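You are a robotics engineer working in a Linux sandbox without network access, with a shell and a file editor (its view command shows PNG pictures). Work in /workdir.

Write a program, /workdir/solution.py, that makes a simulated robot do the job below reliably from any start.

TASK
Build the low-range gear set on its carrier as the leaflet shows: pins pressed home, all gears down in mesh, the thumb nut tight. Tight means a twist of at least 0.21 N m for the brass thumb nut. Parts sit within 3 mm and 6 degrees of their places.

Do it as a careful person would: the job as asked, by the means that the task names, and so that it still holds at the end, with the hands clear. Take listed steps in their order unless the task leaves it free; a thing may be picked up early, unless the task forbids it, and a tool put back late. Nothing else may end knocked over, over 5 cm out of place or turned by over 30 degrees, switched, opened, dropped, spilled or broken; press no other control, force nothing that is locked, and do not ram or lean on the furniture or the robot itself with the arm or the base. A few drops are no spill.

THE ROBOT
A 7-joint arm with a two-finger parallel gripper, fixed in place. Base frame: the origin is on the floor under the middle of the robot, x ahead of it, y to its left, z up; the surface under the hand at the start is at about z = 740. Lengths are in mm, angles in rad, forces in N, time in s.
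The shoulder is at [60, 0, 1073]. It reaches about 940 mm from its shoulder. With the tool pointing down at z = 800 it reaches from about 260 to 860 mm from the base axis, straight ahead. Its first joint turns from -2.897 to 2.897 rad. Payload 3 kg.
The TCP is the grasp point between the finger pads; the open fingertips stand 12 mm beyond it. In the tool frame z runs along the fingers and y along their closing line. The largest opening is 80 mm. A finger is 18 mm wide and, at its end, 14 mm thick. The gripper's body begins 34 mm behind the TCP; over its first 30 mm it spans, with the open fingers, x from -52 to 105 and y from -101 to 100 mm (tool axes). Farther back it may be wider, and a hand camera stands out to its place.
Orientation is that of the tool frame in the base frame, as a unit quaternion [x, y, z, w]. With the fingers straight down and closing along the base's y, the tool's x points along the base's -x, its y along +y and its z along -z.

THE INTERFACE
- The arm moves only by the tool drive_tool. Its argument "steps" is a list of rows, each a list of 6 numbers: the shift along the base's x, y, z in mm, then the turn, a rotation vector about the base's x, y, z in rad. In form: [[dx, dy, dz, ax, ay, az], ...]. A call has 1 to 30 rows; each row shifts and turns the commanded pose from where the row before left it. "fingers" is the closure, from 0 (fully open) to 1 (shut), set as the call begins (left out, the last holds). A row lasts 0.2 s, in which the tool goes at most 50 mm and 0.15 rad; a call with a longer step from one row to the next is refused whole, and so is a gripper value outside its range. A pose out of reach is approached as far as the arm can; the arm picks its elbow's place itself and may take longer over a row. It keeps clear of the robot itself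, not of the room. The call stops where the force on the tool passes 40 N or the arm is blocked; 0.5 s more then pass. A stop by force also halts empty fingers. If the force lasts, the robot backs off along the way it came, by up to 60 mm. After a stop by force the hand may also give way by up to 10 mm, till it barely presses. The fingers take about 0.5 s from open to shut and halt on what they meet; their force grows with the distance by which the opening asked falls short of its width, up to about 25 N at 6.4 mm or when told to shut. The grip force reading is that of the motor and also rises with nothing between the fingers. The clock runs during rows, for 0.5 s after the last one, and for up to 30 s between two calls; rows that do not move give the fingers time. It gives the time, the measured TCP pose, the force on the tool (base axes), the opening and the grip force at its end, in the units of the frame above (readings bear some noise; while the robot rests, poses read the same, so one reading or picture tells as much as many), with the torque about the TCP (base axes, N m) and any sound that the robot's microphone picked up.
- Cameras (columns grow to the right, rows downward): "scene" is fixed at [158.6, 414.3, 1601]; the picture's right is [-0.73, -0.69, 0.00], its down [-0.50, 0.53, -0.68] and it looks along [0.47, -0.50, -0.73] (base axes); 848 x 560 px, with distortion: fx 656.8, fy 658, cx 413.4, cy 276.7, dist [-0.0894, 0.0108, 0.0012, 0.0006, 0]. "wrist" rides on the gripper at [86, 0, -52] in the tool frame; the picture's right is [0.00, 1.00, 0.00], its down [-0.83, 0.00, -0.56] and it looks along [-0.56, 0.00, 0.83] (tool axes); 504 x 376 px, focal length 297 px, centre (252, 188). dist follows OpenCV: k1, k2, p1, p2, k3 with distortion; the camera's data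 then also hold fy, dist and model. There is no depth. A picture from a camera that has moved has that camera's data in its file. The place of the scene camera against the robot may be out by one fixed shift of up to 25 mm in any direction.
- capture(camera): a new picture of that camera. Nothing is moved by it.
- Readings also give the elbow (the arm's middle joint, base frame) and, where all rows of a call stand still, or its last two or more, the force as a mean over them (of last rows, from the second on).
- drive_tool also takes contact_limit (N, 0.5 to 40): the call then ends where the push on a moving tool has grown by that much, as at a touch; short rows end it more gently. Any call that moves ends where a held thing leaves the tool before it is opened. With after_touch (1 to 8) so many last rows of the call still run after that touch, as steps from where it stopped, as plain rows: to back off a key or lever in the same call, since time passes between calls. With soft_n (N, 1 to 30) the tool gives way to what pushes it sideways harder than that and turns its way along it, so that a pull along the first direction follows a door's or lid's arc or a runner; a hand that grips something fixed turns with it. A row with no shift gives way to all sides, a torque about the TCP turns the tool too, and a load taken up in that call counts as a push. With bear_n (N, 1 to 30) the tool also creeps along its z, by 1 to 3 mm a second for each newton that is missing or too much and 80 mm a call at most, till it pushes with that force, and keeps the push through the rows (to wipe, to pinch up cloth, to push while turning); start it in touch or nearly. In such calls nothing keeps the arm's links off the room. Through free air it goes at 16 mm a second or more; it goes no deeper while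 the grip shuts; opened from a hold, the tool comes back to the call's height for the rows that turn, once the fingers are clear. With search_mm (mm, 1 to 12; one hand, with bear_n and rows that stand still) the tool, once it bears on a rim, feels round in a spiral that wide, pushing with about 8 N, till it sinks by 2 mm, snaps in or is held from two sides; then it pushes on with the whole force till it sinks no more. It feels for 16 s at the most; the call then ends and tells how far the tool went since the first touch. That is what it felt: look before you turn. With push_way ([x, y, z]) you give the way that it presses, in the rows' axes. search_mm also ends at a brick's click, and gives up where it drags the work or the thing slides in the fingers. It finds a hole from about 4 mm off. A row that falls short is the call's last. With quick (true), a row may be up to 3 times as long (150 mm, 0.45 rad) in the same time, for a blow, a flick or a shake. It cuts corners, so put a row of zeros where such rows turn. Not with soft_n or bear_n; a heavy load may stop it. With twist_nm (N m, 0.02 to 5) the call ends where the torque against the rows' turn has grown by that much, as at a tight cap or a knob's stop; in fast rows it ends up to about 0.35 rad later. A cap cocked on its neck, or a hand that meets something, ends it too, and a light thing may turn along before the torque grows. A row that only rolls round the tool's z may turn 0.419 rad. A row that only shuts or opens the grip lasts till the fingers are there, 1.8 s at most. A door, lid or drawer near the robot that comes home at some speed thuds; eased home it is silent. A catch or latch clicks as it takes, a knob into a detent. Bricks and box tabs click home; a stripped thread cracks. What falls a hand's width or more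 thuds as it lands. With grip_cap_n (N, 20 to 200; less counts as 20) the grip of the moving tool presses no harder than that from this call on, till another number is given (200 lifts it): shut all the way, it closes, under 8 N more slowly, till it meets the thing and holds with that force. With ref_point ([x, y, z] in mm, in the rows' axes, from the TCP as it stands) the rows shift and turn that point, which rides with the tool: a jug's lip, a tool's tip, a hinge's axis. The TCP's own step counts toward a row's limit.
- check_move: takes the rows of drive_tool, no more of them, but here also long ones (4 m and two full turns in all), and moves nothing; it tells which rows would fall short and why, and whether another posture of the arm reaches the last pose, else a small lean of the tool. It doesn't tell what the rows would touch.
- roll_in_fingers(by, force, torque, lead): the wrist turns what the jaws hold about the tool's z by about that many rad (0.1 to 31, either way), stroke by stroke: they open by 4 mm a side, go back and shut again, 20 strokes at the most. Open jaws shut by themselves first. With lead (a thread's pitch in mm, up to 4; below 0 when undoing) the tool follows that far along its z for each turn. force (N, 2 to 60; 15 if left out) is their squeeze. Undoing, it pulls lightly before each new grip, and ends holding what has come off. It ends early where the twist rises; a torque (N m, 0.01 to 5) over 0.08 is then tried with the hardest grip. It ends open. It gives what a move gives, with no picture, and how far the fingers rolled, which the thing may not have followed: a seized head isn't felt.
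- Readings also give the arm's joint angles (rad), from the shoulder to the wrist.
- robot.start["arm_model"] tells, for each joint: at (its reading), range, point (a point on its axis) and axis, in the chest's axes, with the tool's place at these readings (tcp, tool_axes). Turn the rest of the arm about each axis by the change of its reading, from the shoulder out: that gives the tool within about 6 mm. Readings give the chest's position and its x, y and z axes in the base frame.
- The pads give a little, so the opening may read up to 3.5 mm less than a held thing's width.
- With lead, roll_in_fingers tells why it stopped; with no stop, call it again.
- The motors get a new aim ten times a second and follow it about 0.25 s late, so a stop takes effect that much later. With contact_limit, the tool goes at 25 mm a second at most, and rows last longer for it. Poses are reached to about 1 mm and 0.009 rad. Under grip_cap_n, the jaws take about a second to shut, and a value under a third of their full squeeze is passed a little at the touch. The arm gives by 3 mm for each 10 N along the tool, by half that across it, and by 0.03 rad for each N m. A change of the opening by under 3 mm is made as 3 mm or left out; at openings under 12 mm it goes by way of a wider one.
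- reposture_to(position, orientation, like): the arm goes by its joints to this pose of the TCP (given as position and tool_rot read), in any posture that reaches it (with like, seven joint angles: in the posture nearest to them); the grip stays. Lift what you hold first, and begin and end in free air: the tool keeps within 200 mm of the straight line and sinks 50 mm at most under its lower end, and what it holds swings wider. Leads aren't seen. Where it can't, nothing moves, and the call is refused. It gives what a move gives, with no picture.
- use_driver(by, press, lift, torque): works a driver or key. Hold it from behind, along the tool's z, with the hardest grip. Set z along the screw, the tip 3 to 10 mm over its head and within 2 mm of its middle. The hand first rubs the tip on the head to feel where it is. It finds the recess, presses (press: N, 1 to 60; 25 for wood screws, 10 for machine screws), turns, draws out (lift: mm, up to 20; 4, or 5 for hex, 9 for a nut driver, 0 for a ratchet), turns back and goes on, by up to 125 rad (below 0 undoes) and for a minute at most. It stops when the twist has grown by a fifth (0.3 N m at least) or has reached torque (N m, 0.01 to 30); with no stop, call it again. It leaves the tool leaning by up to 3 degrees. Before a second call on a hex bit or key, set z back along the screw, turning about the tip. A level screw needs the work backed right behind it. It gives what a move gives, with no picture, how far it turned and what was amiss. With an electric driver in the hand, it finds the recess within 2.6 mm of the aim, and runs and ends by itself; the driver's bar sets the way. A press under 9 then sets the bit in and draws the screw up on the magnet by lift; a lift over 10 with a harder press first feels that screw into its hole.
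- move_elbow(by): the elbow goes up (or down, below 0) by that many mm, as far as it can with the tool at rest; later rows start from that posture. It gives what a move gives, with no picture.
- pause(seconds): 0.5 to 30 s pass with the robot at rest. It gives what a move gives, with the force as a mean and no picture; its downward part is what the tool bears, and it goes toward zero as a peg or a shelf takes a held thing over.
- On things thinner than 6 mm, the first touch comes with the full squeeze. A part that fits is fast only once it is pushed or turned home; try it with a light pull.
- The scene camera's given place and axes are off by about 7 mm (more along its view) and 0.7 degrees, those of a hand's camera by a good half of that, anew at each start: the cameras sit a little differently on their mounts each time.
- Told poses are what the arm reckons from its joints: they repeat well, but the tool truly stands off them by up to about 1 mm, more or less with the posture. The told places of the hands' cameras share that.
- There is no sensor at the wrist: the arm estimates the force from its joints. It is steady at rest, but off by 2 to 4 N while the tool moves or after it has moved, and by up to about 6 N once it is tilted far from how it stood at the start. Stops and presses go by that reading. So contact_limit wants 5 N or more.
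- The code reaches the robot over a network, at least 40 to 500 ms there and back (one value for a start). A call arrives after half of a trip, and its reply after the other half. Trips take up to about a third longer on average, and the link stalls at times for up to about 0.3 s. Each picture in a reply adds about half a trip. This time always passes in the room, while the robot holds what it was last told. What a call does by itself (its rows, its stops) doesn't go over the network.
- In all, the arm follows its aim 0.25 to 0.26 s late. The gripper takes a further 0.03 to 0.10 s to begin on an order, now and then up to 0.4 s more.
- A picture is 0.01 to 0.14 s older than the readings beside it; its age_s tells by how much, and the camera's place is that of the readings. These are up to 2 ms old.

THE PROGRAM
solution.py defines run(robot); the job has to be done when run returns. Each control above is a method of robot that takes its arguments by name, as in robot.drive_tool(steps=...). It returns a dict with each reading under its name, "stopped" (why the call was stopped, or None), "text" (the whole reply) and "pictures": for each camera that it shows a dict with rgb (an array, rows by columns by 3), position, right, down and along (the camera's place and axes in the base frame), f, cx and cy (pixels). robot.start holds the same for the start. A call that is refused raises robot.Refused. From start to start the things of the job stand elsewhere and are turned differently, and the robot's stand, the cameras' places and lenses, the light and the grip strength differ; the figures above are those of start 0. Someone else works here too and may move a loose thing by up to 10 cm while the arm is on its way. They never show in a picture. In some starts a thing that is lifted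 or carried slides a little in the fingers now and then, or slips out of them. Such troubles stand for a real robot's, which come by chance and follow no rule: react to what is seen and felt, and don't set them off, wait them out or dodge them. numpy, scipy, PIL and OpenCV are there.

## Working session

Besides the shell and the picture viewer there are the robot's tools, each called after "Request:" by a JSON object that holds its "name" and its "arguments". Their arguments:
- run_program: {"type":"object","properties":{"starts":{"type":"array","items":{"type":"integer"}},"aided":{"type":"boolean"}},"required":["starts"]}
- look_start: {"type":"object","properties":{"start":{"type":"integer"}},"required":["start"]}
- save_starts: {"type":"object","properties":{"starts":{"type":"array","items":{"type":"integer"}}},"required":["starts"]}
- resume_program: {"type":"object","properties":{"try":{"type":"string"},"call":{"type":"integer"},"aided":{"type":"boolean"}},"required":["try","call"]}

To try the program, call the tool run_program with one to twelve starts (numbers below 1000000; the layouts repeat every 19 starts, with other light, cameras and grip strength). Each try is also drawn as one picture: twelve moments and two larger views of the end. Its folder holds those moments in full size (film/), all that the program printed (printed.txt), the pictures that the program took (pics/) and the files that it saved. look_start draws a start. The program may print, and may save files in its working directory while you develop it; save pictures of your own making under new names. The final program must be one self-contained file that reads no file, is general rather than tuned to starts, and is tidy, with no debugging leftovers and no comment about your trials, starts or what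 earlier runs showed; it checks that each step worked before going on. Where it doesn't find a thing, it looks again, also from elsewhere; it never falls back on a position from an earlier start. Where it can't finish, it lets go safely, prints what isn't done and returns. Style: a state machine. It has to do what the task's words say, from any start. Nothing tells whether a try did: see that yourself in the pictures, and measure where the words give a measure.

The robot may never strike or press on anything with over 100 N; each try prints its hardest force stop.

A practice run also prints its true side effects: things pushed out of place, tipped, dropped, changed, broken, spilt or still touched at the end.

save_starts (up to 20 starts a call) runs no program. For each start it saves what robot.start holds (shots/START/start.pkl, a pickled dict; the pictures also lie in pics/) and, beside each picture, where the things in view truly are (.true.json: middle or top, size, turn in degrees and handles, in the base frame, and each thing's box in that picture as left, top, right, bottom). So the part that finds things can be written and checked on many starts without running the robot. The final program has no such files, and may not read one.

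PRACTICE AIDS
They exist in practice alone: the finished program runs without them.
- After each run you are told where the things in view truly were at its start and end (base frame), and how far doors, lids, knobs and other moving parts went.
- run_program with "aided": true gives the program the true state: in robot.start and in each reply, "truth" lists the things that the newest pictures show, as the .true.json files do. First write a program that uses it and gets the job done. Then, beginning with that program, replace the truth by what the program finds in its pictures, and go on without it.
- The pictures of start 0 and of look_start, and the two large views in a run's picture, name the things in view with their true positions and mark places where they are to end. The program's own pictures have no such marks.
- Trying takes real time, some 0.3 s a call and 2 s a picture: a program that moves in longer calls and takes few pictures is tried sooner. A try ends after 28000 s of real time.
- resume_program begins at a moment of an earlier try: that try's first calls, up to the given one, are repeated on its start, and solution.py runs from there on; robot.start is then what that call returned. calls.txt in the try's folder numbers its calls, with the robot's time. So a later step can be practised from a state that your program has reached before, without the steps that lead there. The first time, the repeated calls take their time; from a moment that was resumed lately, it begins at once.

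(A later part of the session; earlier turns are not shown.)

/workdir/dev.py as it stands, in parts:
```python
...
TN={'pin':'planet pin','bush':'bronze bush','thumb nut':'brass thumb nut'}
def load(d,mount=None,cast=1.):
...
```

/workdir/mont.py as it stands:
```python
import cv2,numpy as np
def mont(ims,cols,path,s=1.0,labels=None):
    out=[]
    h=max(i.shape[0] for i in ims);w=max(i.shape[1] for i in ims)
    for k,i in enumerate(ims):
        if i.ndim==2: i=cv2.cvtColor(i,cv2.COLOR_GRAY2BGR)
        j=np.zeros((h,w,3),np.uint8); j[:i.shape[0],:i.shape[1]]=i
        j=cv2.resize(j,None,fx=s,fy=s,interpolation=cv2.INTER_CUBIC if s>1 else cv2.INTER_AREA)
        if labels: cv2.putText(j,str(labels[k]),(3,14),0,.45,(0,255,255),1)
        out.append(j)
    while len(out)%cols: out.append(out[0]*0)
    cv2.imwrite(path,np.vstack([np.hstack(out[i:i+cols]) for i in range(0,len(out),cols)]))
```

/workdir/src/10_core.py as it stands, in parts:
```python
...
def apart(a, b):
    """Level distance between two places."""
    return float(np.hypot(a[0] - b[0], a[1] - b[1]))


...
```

```bash
cd /workdir && cat src/20_see.py src/25_bench.py
```

```text
# ---------------------------------------------------------------- the bench and what stands on it

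@dataclass
class Block:
    """An upright obstacle: a rectangle, widened by `radius`; a wedge rises along its x."""
    centre: np.ndarray
    top: float
    half: tuple = (0.0, 0.0)
    turn: float = 0.0
    radius: float = 0.0
    wedge: bool = False

    def local(self, points):
        return (points - self.centre) @ heading([self.turn, self.turn + PI / 2]).T

    def beside(self, points):
        """Level distance from its outline, below 0 inside."""
        over = np.abs(self.local(points)) - self.half
        return np.linalg.norm(np.maximum(over, 0), axis=-1) + np.minimum(over.max(-1), 0) - self.radius

    def distance(self, points):
        above = points[..., 2] - self.top
        if self.wedge:
            slope = np.arctan2(self.top - TABLE_Z, 2 * self.half[0])
            above = above * np.cos(slope) + (self.half[0] - self.local(points)[..., 0]) * np.sin(slope)
        return np.maximum(self.beside(points), above)


def mosaic(views, name, grid):
    """A colour class on a level grid: its mean and its peak over the views that show each point."""
    seen = np.array([view.sample(view.free, grid) > 0.99 for view in views])
    values = np.array([view.sample(view.classes[name], grid) for view in views]) * seen
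    return (values.sum(0) / np.maximum(seen.sum(0), 1)).astype(np.float32), values.max(0)


def match_rectangle(image, grid, half, turns):
    """The rectangle that is high inside and low around: its middle, turn and contrast."""
    step = grid[0, 1, 1] - grid[0, 0, 1]
    patch = level_grid(np.zeros(3), np.hypot(*half) + 20, step)
    best = (None, 0.0, -np.inf)
    for turn in turns:
        gap = Block(np.zeros(3), 0, half, turn).beside(patch)
        inside, around = (gap < 0) & (gap > -22), (gap > 0) & (gap < 16)
        score = cv2.filter2D(image, -1, (inside / inside.sum() - around / around.sum()).astype(np.float32))
        if score.max() > best[2]:
            best = (grid.reshape(-1, 3)[score.argmax()], turn, score.max())
    return best


def find_table(views, centre, forward):
    """The outline of the mat, and the leaflet's stand on it (or None)."""
    grid = level_grid(at(centre, TABLE_Z), 900, 5.0)
    mat = mosaic(views, "mat", grid)[1]
    _, labels = cv2.connectedComponents(cv2.morphologyEx(
        (mat > 0.6).astype(np.uint8), cv2.MORPH_OPEN, np.ones((5, 5), np.uint8)))
    axes = heading([forward, forward + PI / 2])
    spans = grid[labels == np.bincount(labels.ravel())[1:].argmax() + 1] @ axes.T
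    low, high = np.percentile(spans, [0.05, 99.95], axis=0)
    table = Block(at((low + high) / 2 @ axes, TABLE_Z), TABLE_Z, tuple((high - low) / 2), forward)
    covered = np.where(table.beside(grid) < 0, 1 - mat, 0.4).astype(np.float32)
    middle, turn, contrast = match_rectangle(covered, grid, LEAFLET_HALF, forward + np.arange(-0.5, 0.5, 0.02))
    return table, Block(middle, LEAFLET_Z, LEAFLET_HALF, turn, wedge=True) if contrast > 0.35 else None


def find_rack(views, table, is_open):
    grid = level_grid(at(table.centre, RACK_Z), max(table.half) + 50, 3.0)
    wood = np.where(is_open(grid), mosaic(views, "wood", grid)[0], 0.3).astype(np.float32)
    middle, turn, contrast = match_rectangle(wood, grid, RACK_HALF, np.arange(0, PI, 0.05))
    return fit_rack(views, Block(middle, RACK_Z, RACK_HALF, turn))[0] if contrast > 0.45 else None


def fit_rack(views, rack):
    """Fits the rack's outline: the foot of sides that face the camera, the top of the others."""
    def model(values):
        for view in views:
            for k in range(4):
                out, along = heading(values[2] + k * PI / 2 + np.array([0, PI / 2]))
                middle = at(values, RACK_Z) + RACK_HALF[k % 2] * out
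                if (view.place - rack.centre) @ heading(rack.turn + k * PI / 2) > RACK_HALF[k % 2]:
                    middle[2] = TABLE_Z
                points = middle + np.linspace(-0.9, 0.9, 30)[:, None] * RACK_HALF[1 - k % 2] * along
                yield view, Edge(points, along, out, BLUE)

    values, share = fit_edges(model, np.r_[rack.centre[:2], rack.turn], (10, 6, 3, 2), spread=[5, 5, 0.05])
    return Block(at(values, RACK_Z), RACK_Z, RACK_HALF, values[2]), share


# ---------------------------------------------------------------- finding parts

@dataclass(eq=False)
class Part:
    kind: Kind
    foot: np.ndarray    # the middle of its lower face
    turn: float = 0.0
    score: float = 1.0
    slot: float = None  # a pin's place along the rack

    def blocks(self):
        blocks = [Block(self.foot, self.foot[2] + top, radius=radius) for radius, _, top in self.kind.body]
        if self.kind is CROSS:
            blocks.append(Block(self.foot, self.foot[2] + EYE_HEIGHT, radius=PIN_CIRCLE + EYE_FACE[1]))
        return blocks

    def grip_pose(self, yaw, lean):
        aside = RING_WALL * heading(yaw + PI / 2) if self.kind is RING else 0
        tips = FINGERTIP * np.cos(lean) + 10 * abs(np.sin(lean)) + (EYE_HEIGHT if self.kind is CROSS else 0)
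        return Pose(self.foot + aside + max(self.kind.grip, tips + 1.5) * UP, yaw, lean)


def peaks(score, least, gap):
    """Indices of the separate peaks of a score map."""
    tops = (score >= cv2.dilate(score, np.ones((gap, gap), np.uint8))) & (score > least)
    return [tuple(index) for index in np.argwhere(tops)]


def face_scores(view, finish, face, grid):
    """How well a level ring-shaped face fits at each point of a grid."""
    step = grid[0, 1, 1] - grid[0, 0, 1]
    inner, outer = face
    radius = np.linalg.norm(level_grid(np.zeros(3), outer + 8, step), axis=-1)
    on = (radius > inner + 0.5) & (radius < outer - 0.5)
    rim = on & (radius > outer - 4)
    around = (radius > outer + 1.5) & (radius < outer + 7)
    bore = radius < 0.72 * inner
    kernel = 0.5 * on / on.sum() + 0.5 * rim / rim.sum() - 0.8 * around / around.sum() - 0.6 * bore / bore.sum()
    seen = view.sample(view.free, grid)
    image = view.sample(view.classes[finish], grid) * seen + 0.5 * (1 - seen)
    return cv2.filter2D(image, -1, kernel.astype(np.float32))


def find_by_face(view, kind, centre, half):
    """Upright parts of a kind within `half` of a centre, by their top faces."""
    grid = level_grid(at(centre, TABLE_Z + kind.height), half + 75, 1.25)
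    score = face_scores(view, kind.finish, kind.face, grid)
    parts = [Part(kind, at(grid[index], TABLE_Z), 0.0, score[index]) for index in peaks(score, 0.3, 15)]
    if kind is CROSS:
        turns = np.arange(0, PI / 2, 0.015)
        for part in parts:
            near = level_grid(part.foot + EYE_HEIGHT * UP, 70, 1.0)
            eyes = np.array([pin_places(part.foot, turn) for turn in turns]) - near[0, 0]
            fits = map_coordinates(face_scores(view, "steel", EYE_FACE, near), eyes.T[:2], order=1).mean(0)
            part.turn, part.score = turns[fits.argmax()], 0.25 * part.score + 0.75 * fits.max()
    return parts


def outline(view, kind, foot, axis):
    """The convex pixel outlines of a part's cylinders."""
    across = np.linalg.svd(axis[None])[2][1:]
    ring = spokes(24)[:, :2] @ across
    return [cv2.convexHull(view.project(np.vstack([foot + low * axis + radius * ring,
                                                   foot + high * axis + radius * ring])).astype(np.float32))[:, 0]
            for radius, low, high in kind.body]


def match_outline(view, image, kind, foot, axis, slack):
    """Shifts a part by up to `slack` till its outline best covers a class: its foot and the contrast."""
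    hulls = outline(view, kind, foot, axis)
    scale = view.focal[0] / np.linalg.norm(foot - view.place)
    band, play = int(max(2, 3 * scale)), int(slack * scale) + 1
    corner = np.floor(np.vstack(hulls).min(0)).astype(int) - band - 1
    size = np.ceil(np.vstack(hulls).max(0)).astype(int) + band + 2 - corner
    inside = np.zeros(size[::-1], np.uint8)
    for hull in hulls:
        cv2.fillConvexPoly(inside, np.round((hull - corner) * 16).astype(np.int32), 1, shift=4)
    around = cv2.dilate(inside, cv2.getStructuringElement(cv2.MORPH_ELLIPSE, (2 * band + 1,) * 2)) - inside
    kernel = (inside / inside.sum() - around / around.sum()).astype(np.float32)
    window = cv2.warpAffine(image, np.c_[np.eye(2), play - corner], tuple((size + 2 * play).tolist()))
    _, contrast, _, where = cv2.minMaxLoc(cv2.matchTemplate(window, kernel, cv2.TM_CCORR))
    middle = foot + kind.height / 2 * axis
    return foot + view.lift(view.project(middle) + np.array(where) - play, middle[2]) - middle, contrast


def find_by_outline(view, kind, centre, half):
    image = view.classes[kind.finish] * view.free
    grid = level_grid(at(centre, TABLE_Z + kind.height / 2), half + 20, 2.0)
    parts = []
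    for index in peaks(cv2.GaussianBlur(view.sample(image, grid), (0, 0), 3), 0.35, 9):
        foot, contrast = match_outline(view, image, kind, at(grid[index], TABLE_Z), UP, 14)
        parts.append(Part(kind, foot, 0.0, contrast))
    return parts


def find_parts(view, kind, centre, half):
    finder = find_by_outline if kind is BUSH else find_by_face
    return finder(view, kind, centre, half)



def face_edges(view, kind, foot, turn):
    """The edges of an upright part that fix its place best."""
    top = foot + kind.height * UP
    if kind is RING:
        edge = circle(top, kind.face[1], BLUE, 90)
        edge.points[edge.outward @ (view.place - foot) > kind.radius, 2] = foot[2]
        return [edge]
    if kind is BEARING:
        return [circle(top, kind.face[0], BRIGHT, 40), circle(top, kind.face[1], -BRIGHT, 60)]
    edges = [circle(top - 1.3 * UP, kind.bore, BRIGHT, 40)]
    if kind is CROSS:
        edges += [circle(eye, EYE_FACE[1], -BRIGHT, 30) for eye in pin_places(foot + EYE_HEIGHT * UP, turn)]
    return edges


def refine(view, part):
    """Fits a part's place to its edges in a close view."""
    def model(values):
        return [(view, edge) for edge in face_edges(view, part.kind, at(values, part.foot[2]), values[2])]

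    values, share = fit_edges(model, np.r_[part.foot[:2], part.turn], (5, 3, 2), spread=[3, 3, 0.05])
    if share > 0.4 and apart(values, part.foot) < 4:
        part.foot, part.turn = at(values, part.foot[2]), values[2]


# ---------------------------------------------------------------- planning

def box_points(low, high, step=12.0):
    """Points on the faces of a box."""
    ticks = [np.linspace(a, b, int((b - a) / step) + 2) for a, b in zip(low, high)]
    points = np.stack(np.meshgrid(*ticks), -1).reshape(-1, 3)
    return points[((points == low) | (points == high)).any(1)]


# The palm, the gripper's body, its plug, the camera and the wrist, in the tool frame.
HAND = np.vstack([box_points((-18, -103, -50), (18, 103, -PALM)),
                  box_points((-33, -103, -100), (33, 103, -52), 18),
                  box_points((-53, -15, -100), (-28, 15, -44)),
                  box_points((33, -28, -90), (108, 28, -42)),
                  box_points((-55, -55, -260), (55, 55, -110), 35)])


def finger_points(opening):
    edges = [np.linspace(corners[k], corners[k + 2], 9) for side in (-1, 1)
             for corners in [finger_corners(opening, side)] for k in (0, 1, 4, 5)]
    return np.vstack(edges + [edge * [0, 1, 1] for edge in edges])


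def stretch(pose):
    """Distance from the shoulder to the wrist with the tool at a pose."""
    z = pose.axes[:, 2]
    span = pose.p - 207.0 * z - SHOULDER
    return float(np.hypot(span @ z, np.linalg.norm(np.cross(span, z)) - 88.0))


def yaws_at(place, yaw, period):
    """The yaws that equal a given one up to a period and that the wrist can take at a place."""
    low, high = azimuth(place) + np.array(YAW_RANGE)
    return np.arange(low + (yaw - low) % period, high, period)


Grasp = namedtuple("Grasp", "pose opening room")


class Hold(namedtuple("Hold", "offset turn")):
    """A held part's foot in the tool frame, and its turn from the tool's yaw."""

    def pose(self, foot, yaw):
        return Pose(foot - Pose(foot, yaw).axes @ self.offset, yaw)


class Bench:
    """What stands where on the table, and where the hand has room."""

    def __init__(self, centre, turn):
        self.centre, self.turn = centre, turn
        self.plate = Block(centre, PLATE_Z, (PLATE_HALF, PLATE_HALF), turn)
        self.table = self.leaflet = self.rack = None
        self.slots = list(RACK_SLOTS)   # those that still hold a pin
        self.parts, self.fitted = [], []

    def is_open(self, points):
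        """Whether places are on the table and off the base plate and the leaflet's stand."""
        blocks = [block for block in (self.plate, self.leaflet) if block]
        return np.all([self.table.beside(points) < 0] + [block.beside(points) > 0 for block in blocks], 0)

    def shows(self, view, point):
        ray = np.linspace(point, view.place, 40)
        hidden = self.leaflet is not None and self.leaflet.distance(ray).min() < 0
        return self.is_open(point) and np.linalg.norm(point - view.place) < 560 and not hidden

    def racked_pin(self, slot):
        return Part(PIN, at(self.rack.centre + slot * heading(self.rack.turn), RACK_FLOOR), slot=slot)

    def update(self, views, kinds):
        """Finds the furniture and the loose parts of the given kinds anew."""
        if self.table is None:
            towards = azimuth(self.centre)
            self.table, self.leaflet = find_table(views, self.centre, towards + wrap(self.turn - towards, PI / 2))
        rack = find_rack(views, self.table, self.is_open)
        if rack and self.rack:
            rack.turn = self.rack.turn + wrap(rack.turn - self.rack.turn, PI)
        self.rack = rack or self.rack
        self.parts = [self.racked_pin(slot) for slot in self.slots] if self.rack else []
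        found = [(part, view) for kind in kinds if kind is not PIN for view in views
                 for part in find_parts(view, kind, view.lift(view.middle, TABLE_Z), 330)
                 if part.score > kind.likeness and self.shows(view, part.foot)]
        found.sort(key=lambda f: (f[0].kind is not CROSS, apart(f[0].foot, f[1].place) / 1500 - f[0].score))
        for part, _ in found:
            if all(apart(part.foot, other.foot) > 16 for other in self.parts):
                self.parts.append(part)

    def obstacles(self, but=None):
        wall = self.table.centre + (self.table.half[0] + 100) * heading(self.table.turn)
        blocks = [self.plate, self.leaflet, self.rack, Block(wall, np.inf, (100, 2000), self.table.turn),
                  Block(self.centre, RIM_Z, radius=RIM_OUTER), Block(self.centre, SHAFT_TOP, radius=10)]
        blocks += [Block(self.centre + BOLT_CIRCLE * way, PLATE_Z + 7, radius=9)
                   for way in heading(self.turn + PI / 4 + np.arange(4) * PI / 2)]
        return [block for block in blocks if block] + [
            block for part in self.parts + self.fitted if part is not but for block in part.blocks()]

    def room(self, pose, opening, obstacles):
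        """The least gap between the hand and the obstacles; the body's gap counts half."""
        body, fingers = (pose.p + points @ pose.axes.T for points in (HAND, finger_points(opening)))
        near = [block for block in obstacles if block.beside(pose.p) < 260]
        return min([(body[:, 2].min() - TABLE_Z) / 2] + [block.distance(body).min() / 2 for block in near]
                   + [block.distance(fingers).min() for block in near])

    def plan_grasp(self, part):
        """The grasp with the most room; it leans only where an upright hand is cramped or can't reach."""
        obstacles, towards = self.obstacles(but=part), azimuth(part.foot)
        best, best_worth = None, -np.inf
        for lean in (0.0, -0.25, 0.25, -0.45, 0.45, -0.65):
            if best_worth > 6:
                break
            for yaw in yaws_at(part.foot, towards, PI / 16):
                pose = part.grip_pose(yaw, lean)
                if stretch(pose) > FULL_STRETCH:
                    continue
                for play in (18.0, 9.0):
                    room = self.room(pose, part.kind.width + play, obstacles)
                    worth = (min(room, 10) + 3 * min(room - 3, 0) + 0.1 * play - 0.5 * abs(yaw - towards)
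                             - (4 + 2 * abs(lean) if lean else 0) - max(stretch(pose) - EASY_STRETCH, 0) / 2)
                    if worth > best_worth:
                        best, best_worth = Grasp(pose, part.kind.width + play, room), worth
        return best

    def plan_parking(self, part, grasp):
        """The grasp's pose at the nearest roomy spot that an upright hand reaches, and that spot."""
        obstacles, towards = self.obstacles(but=part), azimuth(part.foot)
        options = []
        for swing in np.arange(-0.9, 0.91, 0.06):
            for distance in range(380, 720, 30):
                spot = at(SHOULDER + distance * heading(towards + swing), TABLE_Z)
                gaps = [block.beside(spot) - (60 if block.top > RIM_Z else 0) for block in obstacles]
                gap = min(gaps + [-self.table.beside(spot) - 60]) - max(block.radius for block in part.blocks())
                options.append((min(gap, 45) - 0.03 * apart(spot, part.foot), swing, spot))
        for _, swing, spot in sorted(options, key=lambda option: -option[0]):
            offset = Rotation.from_euler("z", swing).apply(grasp.pose.p - part.foot)
            pose = Pose(spot + offset, grasp.pose.yaw + swing, grasp.pose.lean)
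            if self.room(pose, grasp.opening, obstacles) >= min(grasp.room, 8) - 0.1:
                return pose, spot
        return None

    def route(self, start, goal, opening):
        """Poses from start to goal: up, across at the lowest height that clears everything, and down."""
        obstacles = self.obstacles()
        for z in np.linspace(CARRY_Z, SURVEY_Z, 4):
            corners = [start.level(max(z, start.p[2])), goal.level(max(z, goal.p[2]))]
            if all(self.room(pose, opening, obstacles) > 12 for pose in between(*corners, 30, 0.25)):
                break
        return corners + [goal]
```

```bash
cd /workdir && cat src/30_arm.py src/40_job.py
```

```text
# ---------------------------------------------------------------- the arm

class Arm:
    """Moves the tool to poses, and keeps its commanded pose and the latest readings."""

    ROW_TIME, ROW_TURN, ROWS = 0.2, 0.14, 30
    STILL = [0.0] * 6

    def __init__(self, robot):
        self.robot = robot
        self.reading = robot.start
        self.mount, self.cast = np.zeros(6), 1.0
        self.aim = self.measured()
        self.heard = []

    @property
    def tcp(self):
        return np.array(self.reading["position"], float)

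    @property
    def axes(self):
        return Rotation.from_quat(self.reading["tool_rot"]).as_matrix()

    @property
    def opening(self):
        return self.reading["grip_width"]

    def measured(self):
        """The measured pose, its yaw unwound by the last joint's angle."""
        axes = self.axes
        yaw = np.arctan2(-axes[0, 1], axes[1, 1])
        unwound = azimuth(self.tcp) - self.reading["joint angles"][6]
        return Pose(self.tcp, unwound + wrap(yaw - unwound), np.arctan2(-axes[2, 0], -axes[2, 2]))

    def note(self, reading):
        self.reading = reading
        self.heard += re.findall("snap|pop", str(reading.get("heard")))

    def look(self):
        view = View(self.robot.capture(camera="wrist")["pictures"]["wrist"], self.mount, self.cast)
        view.hide_fingers(self.tcp, self.axes, self.opening)
        return view

    def drive(self, rows, **options):
        """Runs rows; tells whether they ran to their end."""
        for first in range(0, len(rows), self.ROWS):
            self.note(self.robot.drive_tool(steps=rows[first:first + self.ROWS], **options))
            if self.reading["stopped"]:
                return False
        return True

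    def rows(self, goals, speed):
        """Rows through poses, in the robot's steps of 0.1 mm so that no rounding adds up."""
        poses = [self.aim]
        for goal in goals:
            poses += between(poses[-1], goal, speed * self.ROW_TIME, self.ROW_TURN)
        return [np.r_[b.p.round(1) - a.p.round(1), Rotation.from_matrix(b.axes @ a.axes.T).as_rotvec()].tolist()
                for a, b in zip(poses, poses[1:])]

    def move(self, *goals, speed=200.0, opening=None):
        """Goes through poses in free air; tells whether nothing stopped it."""
        options = {} if opening is None else {"fingers": 1 - opening / MAX_OPENING}
        done = self.drive(self.rows(goals, speed) + [self.STILL], **options)
        goal, here = goals[-1], self.measured()
        near = np.linalg.norm(here.p - goal.p) < 1.2 and np.abs(self.axes - goal.axes).max() < 0.015
        self.aim = goal if done and near else here
        return done

    def lower(self, z, limit, speed=20.0):
        """Goes straight down to z, or till the push has grown by `limit`; tells whether it touched."""
        goal = self.aim.level(z)
        touched = not self.drive(self.rows([goal], speed), contact_limit=limit)
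        self.aim = goal.level(self.tcp[2]) if touched else goal
        return touched

    def set_opening(self, opening):
        self.drive([self.STILL] * 2, fingers=1 - opening / MAX_OPENING)

    def feel_in(self, force):
        """Feels round for the hole under the held part and pushes it in."""
        self.drive([self.STILL] * 3, bear_n=force, search_mm=4)
        self.aim = self.measured()

    def screw(self, torque):
        """Screws the nut between the open jaws down; tells whether it met that torque."""
        self.note(self.robot.roll_in_fingers(by=20, lead=NUT_PITCH, torque=torque))
        self.aim = self.measured()
        return "torque asked" in (self.reading["stopped"] or "")


# ---------------------------------------------------------------- the job

class Stuck(Exception):
    """The job can't go on."""


class Job:
    """The state machine: each state is a method that returns the next one."""

    def __init__(self, robot):
        self.robot = robot
        self.arm = Arm(robot)
        self.todo = [kind for kind in BUILD_ORDER for _ in range(kind.count)]
        self.tries = Counter()
        self.loose = []
        self.bench = self.part = self.grasp = self.hold = self.target = None

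    def count_try(self, what, most):
        key = (what, len(self.todo))
        self.tries[key] += 1
        if self.tries[key] > most:
            raise Stuck(f"too many tries to {what}")

    def travel(self, goal, opening=None):
        up, over, goal = self.bench.route(self.arm.aim, goal, opening or self.arm.opening)
        return self.arm.move(up, speed=120) and self.arm.move(over, goal, opening=opening)

    def holding(self):
        return abs(self.arm.opening - self.part.kind.width) < 3

    def locate_carrier(self):
        arm = self.arm
        centre, _ = find_plate(View(self.robot.start["pictures"]["scene"]))
        towards = azimuth(centre)
        arm.move(Pose(at(centre - 100 * heading(towards), SURVEY_Z), towards))
        views = [arm.look()]
        centre, _ = find_plate(views[0])
        for yaw in towards + np.array([-1.5, 0.0, 1.5, 3.0]):
            arm.move(Pose(at(centre, SHAFT_TOP + 30), yaw))
            views.append(arm.look())
        centre, turn, arm.mount, share = fit_carrier(views, centre)
        grey = np.median([view.sample(view.rgb, (centre + 25 * spokes(60))[None]) for view in views], (0, 1, 2))
        arm.cast = grey / grey.mean()
        self.bench = Bench(centre, turn)
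        return self.survey

    def survey(self):
        self.count_try("find the parts", 4)
        arm, towards = self.arm, azimuth(self.bench.centre)
        arm.move(arm.aim.level(SURVEY_Z))
        views = []
        for distance, swing in SURVEY_STOPS:
            arm.move(Pose(at(SHOULDER + distance * heading(towards + swing), SURVEY_Z), towards + swing),
                     opening=MAX_OPENING)
            views.append(arm.look())
        self.bench.update(views, set(self.todo))
        return self.choose

    def choose(self):
        if not self.todo:
            return self.finish
        plans = [(part, self.bench.plan_grasp(part)) for part in self.bench.parts if part.kind is self.todo[0]]
        plans = [(part, grasp) for part, grasp in plans if grasp]
        if not plans:
            return self.survey
        self.part, self.grasp = max(plans, key=lambda plan: min(plan[1].room, 10) - 20 * abs(plan[1].pose.lean))
        return self.sight

    def sight(self):
        self.count_try("sight the part", 10)
        arm, bench, part, kind = self.arm, self.bench, self.part, self.part.kind
        self.travel(self.grasp.pose.raised(95 if kind is RING else 50), self.grasp.opening)
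        view = arm.look()
        if part.slot is not None:
            rack, share = fit_rack([view], bench.rack)
            if share < 0.3:
                return self.survey
            part.foot = at(rack.centre + part.slot * heading(rack.turn), RACK_FLOOR)
        else:
            seen = [p for p in find_parts(view, kind, part.foot, 20)
                    if p.score > kind.likeness and apart(p.foot, part.foot) < 12]
            if not seen:
                return self.survey
            part.foot, part.turn = seen[0].foot, seen[0].turn
            refine(view, part)
        self.grasp = self.grasp._replace(pose=part.grip_pose(*self.grasp.pose[1:]))
        return self.pick

    def pick(self):
        arm, part, pose = self.arm, self.part, self.grasp.pose
        arm.move(pose.raised(30), speed=120)
        if arm.lower(pose.p[2], 8) and arm.tcp[2] > pose.p[2] + 3:
            return self.survey
        arm.set_opening(0)
        if not self.holding():
            arm.set_opening(self.grasp.opening)
            return self.survey
        offset = (part.foot - arm.tcp) @ arm.axes
        offset[1] = -RING_WALL if part.kind is RING else 0.0
        self.hold = Hold(offset, part.turn - arm.measured().yaw)
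        if part.slot is not None:
            self.bench.slots.remove(part.slot)
        self.bench.parts.remove(part)
        arm.move(pose.raised(30), speed=60)
        return self.park if pose.lean else self.carry

    def park(self):
        arm = self.arm
        pose, spot = self.bench.plan_parking(self.part, self.grasp)
        self.travel(pose.raised(10))
        if not self.holding():
            return self.lost
        arm.lower(pose.p[2] - 1, 6, 12)
        arm.set_opening(self.grasp.opening)
        self.bench.parts.append(Part(self.part.kind, spot, self.hold.turn + pose.yaw))
        return self.choose

    def lost(self):
        return self.survey

    def yaw_over(self, place):
        """The yaw over a pin's place that keeps the shaft on the camera's side of the hand."""
        middle = azimuth(place) + np.mean(YAW_RANGE)
        outward = np.arctan2(*(place - self.bench.centre)[1::-1])
        return middle + np.clip(wrap(outward - middle), *(YAW_RANGE - np.mean(YAW_RANGE)))

    def fitting_yaw(self):
        kind, middle = self.part.kind, azimuth(self.target) + np.mean(YAW_RANGE)
        if kind.count > 1:
            return self.yaw_over(self.target)
        if kind is NUT:
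            return middle
        yaws = yaws_at(self.target, self.bench.turn - (self.hold.turn if kind is CROSS else 0), PI / 2)
        return yaws[np.abs(yaws - middle).argmin()]

    def carry(self):
        bench, kind = self.bench, self.part.kind
        places = pin_places(bench.centre, bench.turn) if kind.count > 1 else [bench.centre]
        self.target = at(places[self.todo.count(kind) - 1], kind.seat)
        self.travel(self.hold.pose(self.target, self.fitting_yaw()).level(CARRY_Z))
        return self.align if self.holding() else self.lost

    def align(self):
        arm, bench, kind = self.arm, self.bench, self.part.kind
        view = arm.look()
        place = self.target + refit_carrier(view, bench.centre) - bench.centre
        print('      refit', place - self.target)
        arm.move(self.hold.pose(at(place, kind.entry + 8), arm.aim.yaw), speed=100)
        return self.fit if self.holding() else self.lost

    def fit(self):
        arm, kind = self.arm, self.part.kind
        grip = self.hold.offset[2]
        lowest = kind.seat + grip - 1.5
        if kind.count == 1:
            lowest = max(lowest, SHAFT_TOP - PALM + 1.5)
        enough = SHAFT_TOP + grip - 3 if kind is NUT else lowest + 4.5
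        for _ in range(3):
            arm.lower(lowest, 10, 15)
            if arm.tcp[2] < enough:
                break
            arm.feel_in(10)
            if arm.tcp[2] < enough:
                break
        arm.set_opening(kind.width + 9)
        return self.tighten if kind is NUT else self.check_seat

    def check_seat(self):
        arm, kind = self.arm, self.part.kind
        arm.move(arm.aim.level(SHAFT_TOP + 25), speed=100)
        self.bench.fitted.append(Part(kind, self.target))
        self.todo.pop(0)
        if kind is PIN:
            self.loose.append(self.target)
        return self.press_pins

    def press_pins(self):
        arm = self.arm
        if "pop" in arm.heard:
            self.count_try("press the pins home", 4)
            self.loose = [part.foot for part in self.bench.fitted if part.kind is PIN]
        arm.heard.clear()
        if not self.loose:
            return self.choose
        place = self.loose.pop()
        pose = Pose(at(place, PIN_TOP + FINGERTIP), self.yaw_over(place))
        arm.move(pose.level(SHAFT_TOP + 25), opening=0)
        arm.move(pose.raised(6), speed=100)
        arm.lower(pose.p[2] - 12, 24, 8)
        arm.move(pose.level(SHAFT_TOP + 25), speed=100)
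        return self.press_pins

    def tighten(self):
        self.count_try("tighten the nut", 6)
        arm = self.arm
        arm.move(Pose(at(self.target, max(arm.tcp[2], NUT.seat + 20)), arm.aim.yaw))
        return self.check_seat if arm.screw(NUT_TORQUE) else self.tighten

    def finish(self):
        self.arm.move(self.arm.aim.level(SURVEY_Z))

    def run(self):
        state = self.locate_carrier
        try:
            while state:
                state = state()
        except Stuck as why:
            print(why)


def run(robot):
    Job(robot).run()
```

```bash
cd /workdir && cat spy.py dev.py rep.py t11.py last.sh; ls runs runs/011* | head -80
```

```text
import pickle as _pk, time as _tm, traceback as _tb
np.set_printoptions(precision=1, suppress=True, linewidth=200)
EXTRA = True
class Spy:
    def __init__(s, r):
        s._r = r; s.start = r.start; s.Refused = r.Refused; s.log = []; s.tag = ''; s.info = {}; s._add('start', {}, r.start)
    def _add(s, name, kw, rep):
        d = {k: v for k, v in rep.items() if k != 'pictures'}
        d['pictures'] = {c: {**p, 'rgb': cv2.imencode('.png', np.asarray(p['rgb']))[1]} for c, p in rep.get('pictures', {}).items()}
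        d['info'] = _pk.loads(_pk.dumps(s.info))
        s.log.append((name, s.tag, kw, d))
        if name != 'start' and (rep.get('stopped') or 'heard' in rep.get('text', '')):
            print('      #%d' % (len(s.log) - 1), {k: v for k, v in kw.items() if k != 'steps'}, rep['position'], rep['contact_force'], rep['grip_width'], str(rep['stopped']).split(': ')[-1].replace('the force on the tool ','')[:30], rep.get('heard', ''))
    def __getattr__(s, name):
        f = getattr(s._r, name)
        def g(**kw):
            rep = f(**kw); s._add(name, kw, rep); return rep
        return g
_NM = {'pin': 'planet pin', 'bush': 'bronze bush', 'thumb nut': 'brass thumb nut'}
def run(robot):
    spy = Spy(robot); job = Job(spy); state = job.locate_carrier; arm = job.arm
    def info():
        spy.info = dict(mount=arm.mount, cast=arm.cast, kind=job.part and job.part.kind.name, foot=job.part and job.part.foot, hold=job.hold and tuple(job.hold), target=job.target, centre=job.bench and job.bench.centre, turn=job.bench and job.bench.turn, left=len(job.todo))
    def snap(tag, ref, axes=np.eye(3)):
        info(); spy.tag = tag; r = spy.capture(camera='wrist'); n = _NM.get(job.part.kind.name, job.part.kind.name)
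        T = sorted([t for t in r.get('truth') or [] if t['name'] == n], key=lambda t: np.linalg.norm(t['centre'] - ref))[:1]
        for t in T: print('      truth', tag, (t['centre'] - ref - job.part.kind.height / 2 * UP) @ axes, 'tilt', t['tilt'])
    try:
        while state:
            name = spy.tag = state.__name__; info()
            print('%4.0f #%d' % (arm.reading['time_s'], len(spy.log) - 1), name, job.todo[0].name if job.todo else '', len(job.todo), *((job.part.foot, np.array([*job.grasp.pose[1:], job.grasp.room])) if name == 'pick' else (job.hold.offset, arm.opening) if name in ('carry', 'fit') else ()))
            state = state(); nxt = state and state.__name__
            if EXTRA:
                if name == 'pick' and nxt in ('carry', 'park'): snap('x_lifted', arm.tcp + arm.axes @ job.hold.offset, arm.axes)
                if nxt == 'fit': snap('x_over', arm.tcp + arm.axes @ job.hold.offset, arm.axes)
                if name == 'check_seat' and job.part.kind.count == 1: snap('x_seated', job.target)
                if nxt == 'lost': snap('x_lost', at(arm.tcp, TABLE_Z)); spy.capture(camera='scene')
    except Exception: print(_tb.format_exc())
    finally:
        _pk.dump(spy.log, open('log.pkl', 'wb')); print(' ' * 3000)
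import glob,pickle,time,sys
from mont import mont
for _f in sorted(glob.glob('/workdir/src/*.py')): exec(compile(open(_f).read(),_f,'exec'))
np.set_printoptions(precision=2,suppress=True,linewidth=170)
KN={k.name:k for k in BUILD_ORDER}
TN={'pin':'planet pin','bush':'bronze bush','thumb nut':'brass thumb nut'}
def load(d,mount=None,cast=1.):
    L=pickle.load(open(d+'/log.pkl','rb')); out=[]; st=None; auto=mount is None
    for i,(name,tag,kw,r) in enumerate(L):
        if 'position' in r: st=r
        inf=r.get('info') or {}
        if auto and inf: mount,cast=inf['mount'],inf['cast']
        for c,p in r['pictures'].items():
            v=View({**p,'rgb':cv2.imdecode(p['rgb'],1)},mount if c=='wrist' else None,cast if c=='wrist' else 1.); v.cam=c; v.tag=tag; v.truth=r.get('truth'); v.st=st; v.i=i; v.info=inf; v.kind=KN.get(inf.get('kind'))
            v.tcp=np.array(st['position']); v.tool=Rotation.from_quat(st['tool_rot']).as_matrix()
            if c=='wrist': v.hide_fingers(v.tcp,v.tool,st['grip_width'])
            out.append(v)
    return out
def bgr(v): return v.rgb[...,::-1].clip(0,255).astype(np.uint8).copy()
def dots(im,v,X,s=1,col=(0,255,0)):
    for u in v.project(np.reshape(X,(-1,3))): cv2.circle(im,tuple(((u+.5)*s-.5).round().astype(int).tolist()),1 if s>1 else 0,col,-1)
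def drawmap(B,g=None,c=None,half=300,s=.8):
    c=B.centre if c is None else c; grid=level_grid(at(c,740),half,1/s); im=np.full(grid.shape,255,np.uint8)
    for b in B.obstacles(): im[b.beside(grid)<0]=(200,200,200) if b.wedge else (0,0,0) if b.top>2000 else (255-int(2*(b.top-740)),120,60)
    if g:
        for P,col in((HAND[HAND[:,2]>-60],(0,0,255)),(finger_points(g.opening),(0,160,0))):
            for q in g.pose.p+P@g.pose.axes.T: cv2.circle(im,tuple(((q-grid[0,0])[1::-1]*s).astype(int).tolist()),0,col,-1)
    return im[::-1,::-1].copy()
import sys,glob,re
# compact report: only unusual events
for d in sorted(sum([glob.glob('/workdir/runs/'+a+('' if '_' in a else '_*')) for a in sys.argv[1:]],[])):
    print('==',d[14:]); cur=''; out=[]; pops={}
    for l in open(d+'/printed.txt'):
        l=l.rstrip()
        if not l: continue
        m=re.match(r' *(\d+) #(\d+) (\w+) (.*?) ?(\d+)( |$)',l)
        if m:
            st,kind,left=m[3],m[4].replace(' gear','').split(' ')[-1],m[5]; cur=f'{st} {kind}{left}'
            if st not in('locate_carrier','calibrate','choose','sight','pick','carry','align','fit','check_seat','press_pins','tighten','finish','park','check_nut') and not(st=='survey' and int(m[2])<14): print(f'  #{m[2]} {cur}')
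            continue
        s=l.strip()
        if s.startswith('truth'):
            v=[float(x) for x in re.findall(r'-?\d+\.?\d*',s.split('[')[1])]
            if max(map(abs,v[:3]))>2.4 or v[3]>2: print('  ',cur,s[6:])
        elif s.startswith('refit') or s.startswith('ok '): pass
        elif s.startswith('#'):
            if 'pop' in s: pops.setdefault(st+' '+kind,[]).append(s.split()[0])
            if 'changed by' in s or 'None' in s or 'twist at the wrist' in s: continue
            print('  ',cur,re.sub(r"[{}',]",'',s)[:150])
        else: print('  ',cur,s[:170])
    print('   pops:',{k:' '.join(v) for k,v in pops.items()})
from dev import *
ims=[];lab=[]
for a in sys.argv[1:]:
    d,*ii=a.split(':'); V=load('runs/'+d)
    for i in ii:
        v=min(V,key=lambda v:abs(v.i-int(i))+(v.cam!='wrist')*.5); ims.append(cv2.resize(bgr(v),(504,376))); lab.append(f'{d} {v.i} {v.tag}')
mont(ims,4,'v/a.png',.75,lab)
ls -d /workdir/runs/* | tail -1
runs:
002_start0
003_start0
004_start0
005_start0
006_start0
007_start1
007_start10
007_start12
007_start13
007_start16
007_start18
007_start3
007_start5
007_start7
007_start9
008_start0
009_start0
009_start2
010_start2
011_start1
011_start11
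011_start14
011_start15
011_start4
011_start6
011_start8
011_start9
012_start14
012_start4

runs/011_start1:
calls.txt
film
film.png
log.pkl
pics
printed.txt
solution.py

runs/011_start11:
calls.txt
film
film.png
log.pkl
pics
printed.txt
solution.py

runs/011_start14:
calls.txt
film
film.png
log.pkl
pics
printed.txt
solution.py

runs/011_start15:
calls.txt
film
film.png
log.pkl
pics
printed.txt
solution.py

runs/011_start4:
calls.txt
film
film.png
log.pkl
pics
printed.txt
solution.py

runs/011_start6:
calls.txt
film
film.png
```

View /workdir/start0/pics/000_scene.png

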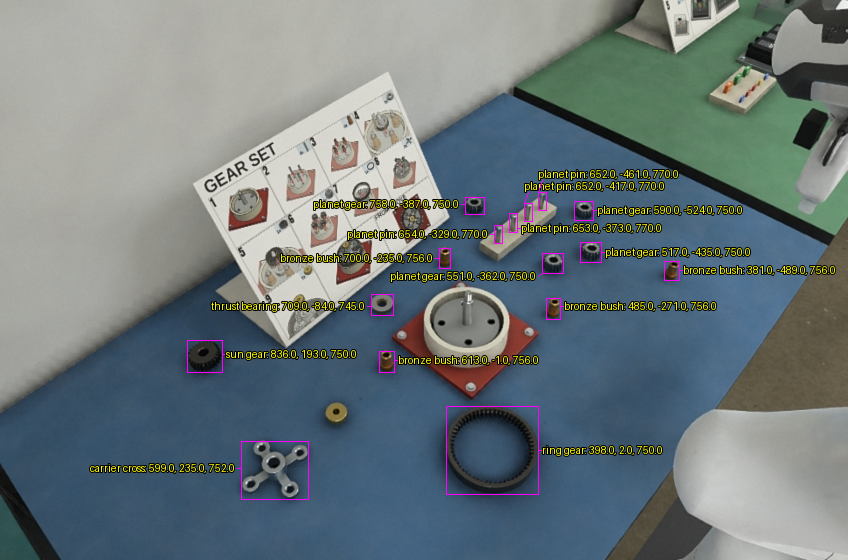

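```bash
cd /workdir && cat exp.py | head -60; python3 rep.py 011_start6 011_start9; sed -n 1,60p runs/011_start6/printed.txt; tail -30 runs/011_start6/printed.txt | cut -c1-200
```

```text
EXTRA=False
_fit=Job.fit
def fit(self):
    arm,kind=self.arm,self.part.kind
    if kind is NUT: return None
    if kind in (BUSH,PLANET,CROSS,RING):
        g=self.hold.offset[2]; p0=arm.aim.p.copy(); out=[]
        zs={BUSH:[824,822,821,820,819,817,814,810,805,800,790,782],PLANET:[814,811,810,809,808,806,803,800,796,792],CROSS:[835,831,828,824,822,821,820,819,817,814],RING:[814,812,810,809,808,807,806,805,804,803]}[kind]
        for z in zs:
            if kind is RING and z+g<819: break
            t=arm.lower(z+g,10,12)
            r=arm.reading; out.append('%.1f(%.0f,%.0f%s)%s%s'%(arm.tcp[2]-g,np.hypot(*r['contact_force'][:2]),r['contact_force'][2],',%.2f'%(r['ft_torque']@arm.axes)[0] if kind is RING else '','T'*t,r.get('heard') or ''))
        print('STEP',kind.name,' '.join(out),arm.tcp[:2]-p0[:2])
    return _fit(self)
Job.fit=fit
== 011_start6
   press_pins pin14 #85 contact_limit: 24 [581.5 198.4 835.8] [0.5 -1.8 0.5] 0.0 passed its limit at 40 N (the  snap
   fit sun8 #278 bear_n: 10 search_mm: 4 [610.2 169.2 819.2] [1.1 -2.3 -1.4] 51.9 it sank and bears again or is
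   fit planet5 #363 bear_n: 10 search_mm: 4 [581.3 198.9 806.9] [-0.8 -1.8 0.3] 35.1 it sank and bears again or is
   pops: {'fit bush': '#120 #154 #187', 'fit planet': '#295 #329 #362', 'fit cross': '#430'}
== 011_start9
   fit pin15 #82 bear_n: 10 search_mm: 4 [532.4 97.7 812.0] [-0.7 0.4 3.2] 9.2 it sank and bears again or is
   align pin14 x_over [-3.2  1.2 17. ] tilt 15
   fit pin14 #107 bear_n: 10 search_mm: 4 [585.6 83.1 827.1] [-1.6 -1.7 1.0] 8.6 it sank and bears again or is
   pick bush10 #219  [553.5 -119.5 795.9] [-0.6 -0.9 -1.4] 0.0 the held thing left the tool;
   pick bush10 x_lifted [-40.3  -4.6  36.2] tilt 98
   carry bush10 x_lost [-56.    0.8  40. ] tilt 0
  #224 lost bush10
  #224 survey bush10
  #246 survey bush10
  #268 survey bush10
  #290 survey bush10
  #312 survey bush10
   survey bush10 Traceback (most recent call last):
   survey bush10 File "solution.py", line 1030, in run
   survey bush10 state = state(); nxt = state and state.__name__
   survey bush10 File "solution.py", line 833, in survey
   survey bush10 self.count_try("find the parts", 4)
   survey bush10 ~~~~~~~~~~~~~~^^^^^^^^^^^^^^^^^^^^^
   survey bush10 File "solution.py", line 807, in count_try
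   survey bush10 raise Stuck(f"too many tries to {what}")
   survey bush10 <run_path>.Stuck: too many tries to find the parts
   pops: {'fit bush': '#127 #160 #193'}
   0 #0 locate_carrier pin 17
  15 #10 survey pin 17
  39 #25 choose pin 17
  39 #25 sight pin 17
  46 #28 pick pin 17 [ 750.3 -127.1  744. ] [-0.2  0.  11.5]
      truth x_lifted [ 0.1  0.7 -0.3] tilt 0
  52 #33 carry pin 17 [ 0.3  0.  42.1] 9.4
  57 #35 align pin 17
      refit [-0.1 -0.7  0. ]
      truth x_over [-0.6 -0.4 -0.7] tilt 1
  59 #38 fit pin 17 [ 0.3  0.  42.1] 9.4
  63 #40 check_seat pin 17
  64 #41 press_pins pin 16
      #44 {'contact_limit': 24} [639.0, 141.9, 836.1] [0.4, -1.8, 3.1] 0.0 changed by as much as was aske snap
  71 #45 press_pins pin 16
  71 #45 choose pin 16
  71 #45 sight pin 16
  76 #48 pick pin 16 [729.3 -88.2 744. ] [-0.1  0.  10.9]
      truth x_lifted [-1.1  0.3 -0.2] tilt 0
  82 #53 carry pin 16 [ 0.3  0.  41.5] 9.4
  91 #55 align pin 16
      refit [ 0.2 -0.7  0. ]
      truth x_over [-1.5 -1.2 -1.1] tilt 0
  93 #58 fit pin 16 [ 0.3  0.  41.5] 9.4
      #59 {'contact_limit': 10} [582.5, 141.0, 812.1] [1.1, -0.8, 1.2] 9.4 changed by as much as was aske 
  96 #60 check_seat pin 16
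  98 #61 press_pins pin 15
      #64 {'contact_limit': 24} [581.7, 140.9, 835.5] [-1.7, -1.8, 0.5] 0.0 changed by as much as was aske snap
 104 #65 press_pins pin 15
 104 #65 choose pin 15
 104 #65 sight pin 15
 114 #69 pick pin 15 [708.3 -49.4 744. ] [-0.3  0.  11.5]
      truth x_lifted [-0.9 -0.1 -0.5] tilt 0
 120 #74 carry pin 15 [ 0.3  0.  42.3] 9.4
 127 #76 align pin 15
      refit [ 0.  -0.8  0. ]
      truth x_over [-1.6  0.6 -0.7] tilt 0
 129 #79 fit pin 15 [ 0.3  0.  42.3] 9.4
 133 #81 check_seat pin 15
 134 #82 press_pins pin 14
      #85 {'contact_limit': 24} [581.5, 198.4, 835.8] [0.5, -1.8, 0.5] 0.0 passed its limit at 40 N (the  snap
 140 #86 press_pins pin 14
 140 #86 choose pin 14
 140 #86 sight pin 14
 147 #89 pick pin 14 [687.6 -10.4 744. ] [-0.  0. 14.]
      truth x_lifted [-0.9  0.6 -0.2] tilt 0
 153 #94 carry pin 14 [ 0.9  0.  41.8] 9.4
 157 #96 align pin 14
      refit [ 0.2 -0.6  0. ]
      truth x_over [-0.6  0.3 -0. ] tilt 0
 159 #99 fit pin 14 [ 0.9  0.  41.8] 9.4
 163 #101 check_seat pin 14
 165 #102 press_pins bush 13
      #105 {'contact_limit': 24} [639.4, 198.4, 836.0] [0.5, -1.6, 1.8] 0.0 changed by as much as was aske snap
 172 #106 press_pins bush 13
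 172 #106 choose bush 13
 172 #106 sight bush 13
 176 #109 pick bush 13 [449.8  40.9 740. ] [ 0.1  0.  25. ]
      truth x_lifted [-0.9  1.   0.6] tilt 0
 182 #114 carry bush 13 [ 0.7  0.  26.3] 15.2
 774 #428 fit carrier cross 2 [ 0.2  0.  22.1] 31.6
      #430 {'fingers': 0.49249999999999994} [609.7, 169.2, 833.4] [1.0, 0.0, -1.0] 40.6 None pop, pop
 780 #430 check_seat carrier cross 2
      truth x_seated [0.4 0.3 0. ] tilt 0
 781 #432 press_pins thumb nut 1
      #435 {'contact_limit': 24} [638.6, 198.0, 836.2] [-2.1, -3.0, 2.2] 0.0 changed by as much as was aske 
 788 #436 press_pins thumb nut 1
      #439 {'contact_limit': 24} [582.1, 198.0, 836.2] [-0.4, -2.8, 2.7] 0.0 changed by as much as was aske snap
 797 #440 press_pins thumb nut 1
      #443 {'contact_limit': 24} [581.2, 141.7, 835.9] [-4.1, -1.0, 3.9] 0.0 changed by as much as was aske 
 806 #444 press_pins thumb nut 1
      #448 {'contact_limit': 24} [638.3, 141.2, 836.2] [-1.9, -1.8, 0.8] 0.0 changed by as much as was aske 
 819 #449 press_pins thumb nut 1
 819 #449 choose thumb nut 1
 819 #449 sight thumb nut 1
 824 #452 pick thumb nut 1 [699.8 451.8 740. ] [ 0.6  0.  24. ]
 830 #457 carry thumb nut 1 [ 0.4  0.  13.9] 31.2
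 835 #459 align thumb nut 1
      refit [0. 0. 0.]
 836 #462 fit thumb nut 1 [ 0.4  0.  13.9] 31.2
      #463 {'contact_limit': 10} [610.8, 170.9, 858.1] [0.1, -1.6, 0.2] 31.2 changed by as much as was aske 
 840 #464 tighten thumb nut 1
 906 #466 tighten thumb nut 1
 968 #468 tighten thumb nut 1
      #470 {'by': 20, 'lead': 1.5, 'torque': 0.35} [610.6, 170.2, 855.2] [-0.8, -2.1, 0.1] 48.0 the twist at the wrist rose to 
1026 #470 check_seat thumb nut 1
1028 #472 press_pins  0
1028 #472 choose  0
1028 #472 finish  0
                                                                                                                                                                                                        
```

```bash
cd /workdir && python3 rep.py 011_start8 011_start15 | cut -c1-170; cat > t13.py <<'E'
from dev import *
for d in ('011_start8','011_start9','011_start15'):
    L=pickle.load(open('runs/'+d+'/log.pkl','rb'))
    for i,(name,tag,kw,r) in enumerate(L):
        if 'left the tool' in str(r.get('stopped')):
            inf=r['info']; n=TN.get(inf['kind'],inf['kind'])
            print(d,i,tag,n,'from',inf['foot'],'tcp',r['position'],'centre',inf['centre'][:2])
            for j in range(i,min(i+25,len(L))):
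                T=[t for t in L[j][3].get('truth') or [] if t['name']==n]
                T.sort(key=lambda t:apart(t['centre'],r['position']))
                if T and L[j][0]=='capture' and L[j][2]['camera']=='scene': print('    ',j,{k:v for k,v in T[0].items() if k not in('box','name')}); break
print(L[i][3].keys()); print(L[0][3]['truth'][:30:6])
E
python3 t13.py
```

```text
== 011_start15
   align pin15 x_over [-2.5  0.   0.1] tilt 0
   carry planet7 #281  [637.0 -9.8 917.5] [1.1 -0.3 1.1] 0.0 the held thing left the tool;  thud
   carry planet7 x_lost [ -2.  -53.2  10. ] tilt 0
  #283 lost planet7
  #283 survey planet7
   align planet6 x_over [-1.2  0.   3.7] tilt 0
   fit planet6 #329 bear_n: 10 search_mm: 4 [580.0 -10.7 811.0] [1.5 0.2 -1.0] 34.9 it sank and bears again or is
  #371 survey planet4
  #389 survey planet4
  #407 survey planet4
  #425 survey planet4
  #445 survey planet4
   survey planet4 Traceback (most recent call last):
   survey planet4 File "solution.py", line 1030, in run
   survey planet4 state = state(); nxt = state and state.__name__
   survey planet4 File "solution.py", line 833, in survey
   survey planet4 self.count_try("find the parts", 4)
   survey planet4 ~~~~~~~~~~~~~~^^^^^^^^^^^^^^^^^^^^^
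   survey planet4 File "solution.py", line 807, in count_try
   survey planet4 raise Stuck(f"too many tries to {what}")
   survey planet4 <run_path>.Stuck: too many tries to find the parts
   pops: {'fit bush': '#119 #152 #185 #218', 'fit planet': '#328'}
== 011_start8
   fit pin17 #40 bear_n: 10 search_mm: 4 [638.9 91.7 813.2] [-0.2 1.3 1.2] 9.4 it sank and bears again or is
   press_pins pin16 #45 contact_limit: 24 [639.8 91.8 835.9] [-1.8 -0.2 0.2] 0.0 passed its limit at 40 N (the  snap
   fit bush13 #124 bear_n: 10 search_mm: 4 [638.0 90.0 805.4] [-1.9 2.4 1.7] 15.6 it sank and bears again or is pop
   fit bush12 #158 bear_n: 10 search_mm: 4 [582.0 91.9 806.1] [-0.4 1.8 -1.4] 15.5 it sank and bears again or is pop
   pick bush11 #184  [694.8 -237.0 795.9] [-1.8 0.6 -0.8] 0.0 the held thing left the tool;
   pick bush11 x_lifted [ 0.4  2.2 30.1] tilt 0
   carry bush11 x_lost [ -1.  -56.4  40. ] tilt 0
  #189 lost bush11
  #189 survey bush11
  #240 survey bush10
   fit bush10 #270 bear_n: 10 search_mm: 4 [638.3 148.7 805.3] [-0.6 0.8 0.0] 15.3 it sank and bears again or is pop
   carry sun8 #316  [623.5 176.6 916.3] [-1.9 0.8 0.3] 0.0 the held thing left the tool;
   carry sun8 x_lost [ 49.5 193.4   0. ] tilt 0
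  #318 lost sun8
  #318 survey sun8
   fit sun8 #348 bear_n: 10 search_mm: 4 [610.1 120.8 818.7] [-1.2 0.6 -3.1] 51.5 it sank and bears again or is
   pick ring3 x_lifted [ 0.7 -0.3  1.8] tilt 3
   align ring3 x_over [ 0.3 -0.2  3.7] tilt 4
   carry cross2 #476  [597.1 220.8 916.6] [-0.9 1.9 -1.4] 0.0 the held thing left the tool;  thud
   carry cross2 x_lost [-16.1  57.2   0. ] tilt 0
  #478 lost cross2
  #478 survey cross2
   pick nut1 #517  [753.7 445.9 786.2] [-3.3 1.1 -1.5] 0.0 the held thing left the tool;
   pick nut1 x_lifted [11.1  0.4 28.7] tilt 0
   park nut1 x_lost [92.8 60.2 -0.5] tilt 0
  #522 lost nut1
  #522 survey nut1
   pick nut1 x_lifted [ 2.8 -1.  -1.3] tilt 0
   pick nut1 x_lifted [ 2.8 -0.8 -0.3] tilt 0
   align nut1 x_over [ 3.2 -1.1 -0.1] tilt 0
   pops: {'fit bush': '#124 #158 #218 #270', 'fit planet': '#397', 'fit ring': '#446'}
011_start8 184 pick bronze bush from [ 694.74 -237.03  740.  ] tcp [694.8, -237.0, 795.9] centre [610.9  120.73]
     189 {'centre': [696.0, -234.0, 756.0], 'size': [22.0, 22.0, 32.0], 'yaw': 6.0, 'tilt': 0, 'foot_top_z': [740.0, 772.0]}
011_start8 316 carry sun gear from [649.77 288.96 740.  ] tcp [623.5, 176.6, 916.3] centre [610.9  120.73]
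     318 {'centre': [673.0, 370.0, 750.0], 'size': [52.0, 52.0, 20.0], 'yaw': -127.0, 'tilt': 0, 'foot_top_z': [740.0, 760.0]}
011_start8 476 carry carrier cross from [557.6  496.14 740.  ] tcp [597.1, 220.8, 916.6] centre [610.9  120.73]
     478 {'centre': [581.0, 278.0, 752.0], 'size': [80.0, 80.0, 24.0], 'yaw': -177.0, 'tilt': 0, 'foot_top_z': [740.0, 764.0]}
011_start8 517 pick brass thumb nut from [753.56 445.88 740.  ] tcp [753.7, 445.9, 786.2] centre [610.9  120.73]
     522 {'centre': [750.0, 445.0, 748.0], 'size': [32.0, 32.0, 17.0], 'yaw': -113.0, 'tilt': 0, 'foot_top_z': [740.0, 757.0]}
011_start9 219 pick bronze bush from [ 553.66 -119.31  740.  ] tcp [553.5, -119.5, 795.9] centre [559.2   69.11]
     224 {'centre': [588.0, -140.0, 750.0], 'size': [22.0, 22.0, 32.0], 'yaw': 74.0, 'tilt': 98, 'foot_top_z': [732.0, 768.0]}
011_start15 281 carry planet gear from [ 630.97 -202.45  740.  ] tcp [637.0, -9.8, 917.5] centre [608.65  19.71]
     283 {'centre': [635.0, -63.0, 760.0], 'size': [36.0, 36.0, 20.0], 'yaw': 88.0, 'tilt': 0, 'foot_top_z': [750.0, 770.0]}
dict_keys(['stopped', 'text', 'time_s', 'position', 'tool_rot', 'contact_force', 'ft_torque', 'grip_width', 'grasp_force', 'joint angles', 'elbow', "joints allow a turn about the tool's z of", 'chest position', 'chest axes', 'stopped in row 8', 'truth', 'pictures', 'info'])
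[{'name': 'bronze bush', 'centre': [689.0, -416.0, 756.0], 'size': [22.0, 22.0, 32.0], 'yaw': -40.0, 'tilt': 0, 'foot_top_z': [740.0, 772.0]}, {'name': 'bronze bush', 'centre': [581.0, -239.0, 756.0], 'size': [22.0, 22.0, 32.0], 'yaw': -169.0, 'tilt': 0, 'foot_top_z': [740.0, 772.0]}, {'name': 'planet pin', 'centre': [724.0, -138.0, 770.0], 'size': [10.0, 10.0, 53.0], 'yaw': -70.0, 'tilt': 0, 'foot_top_z': [744.0, 797.0]}]
```

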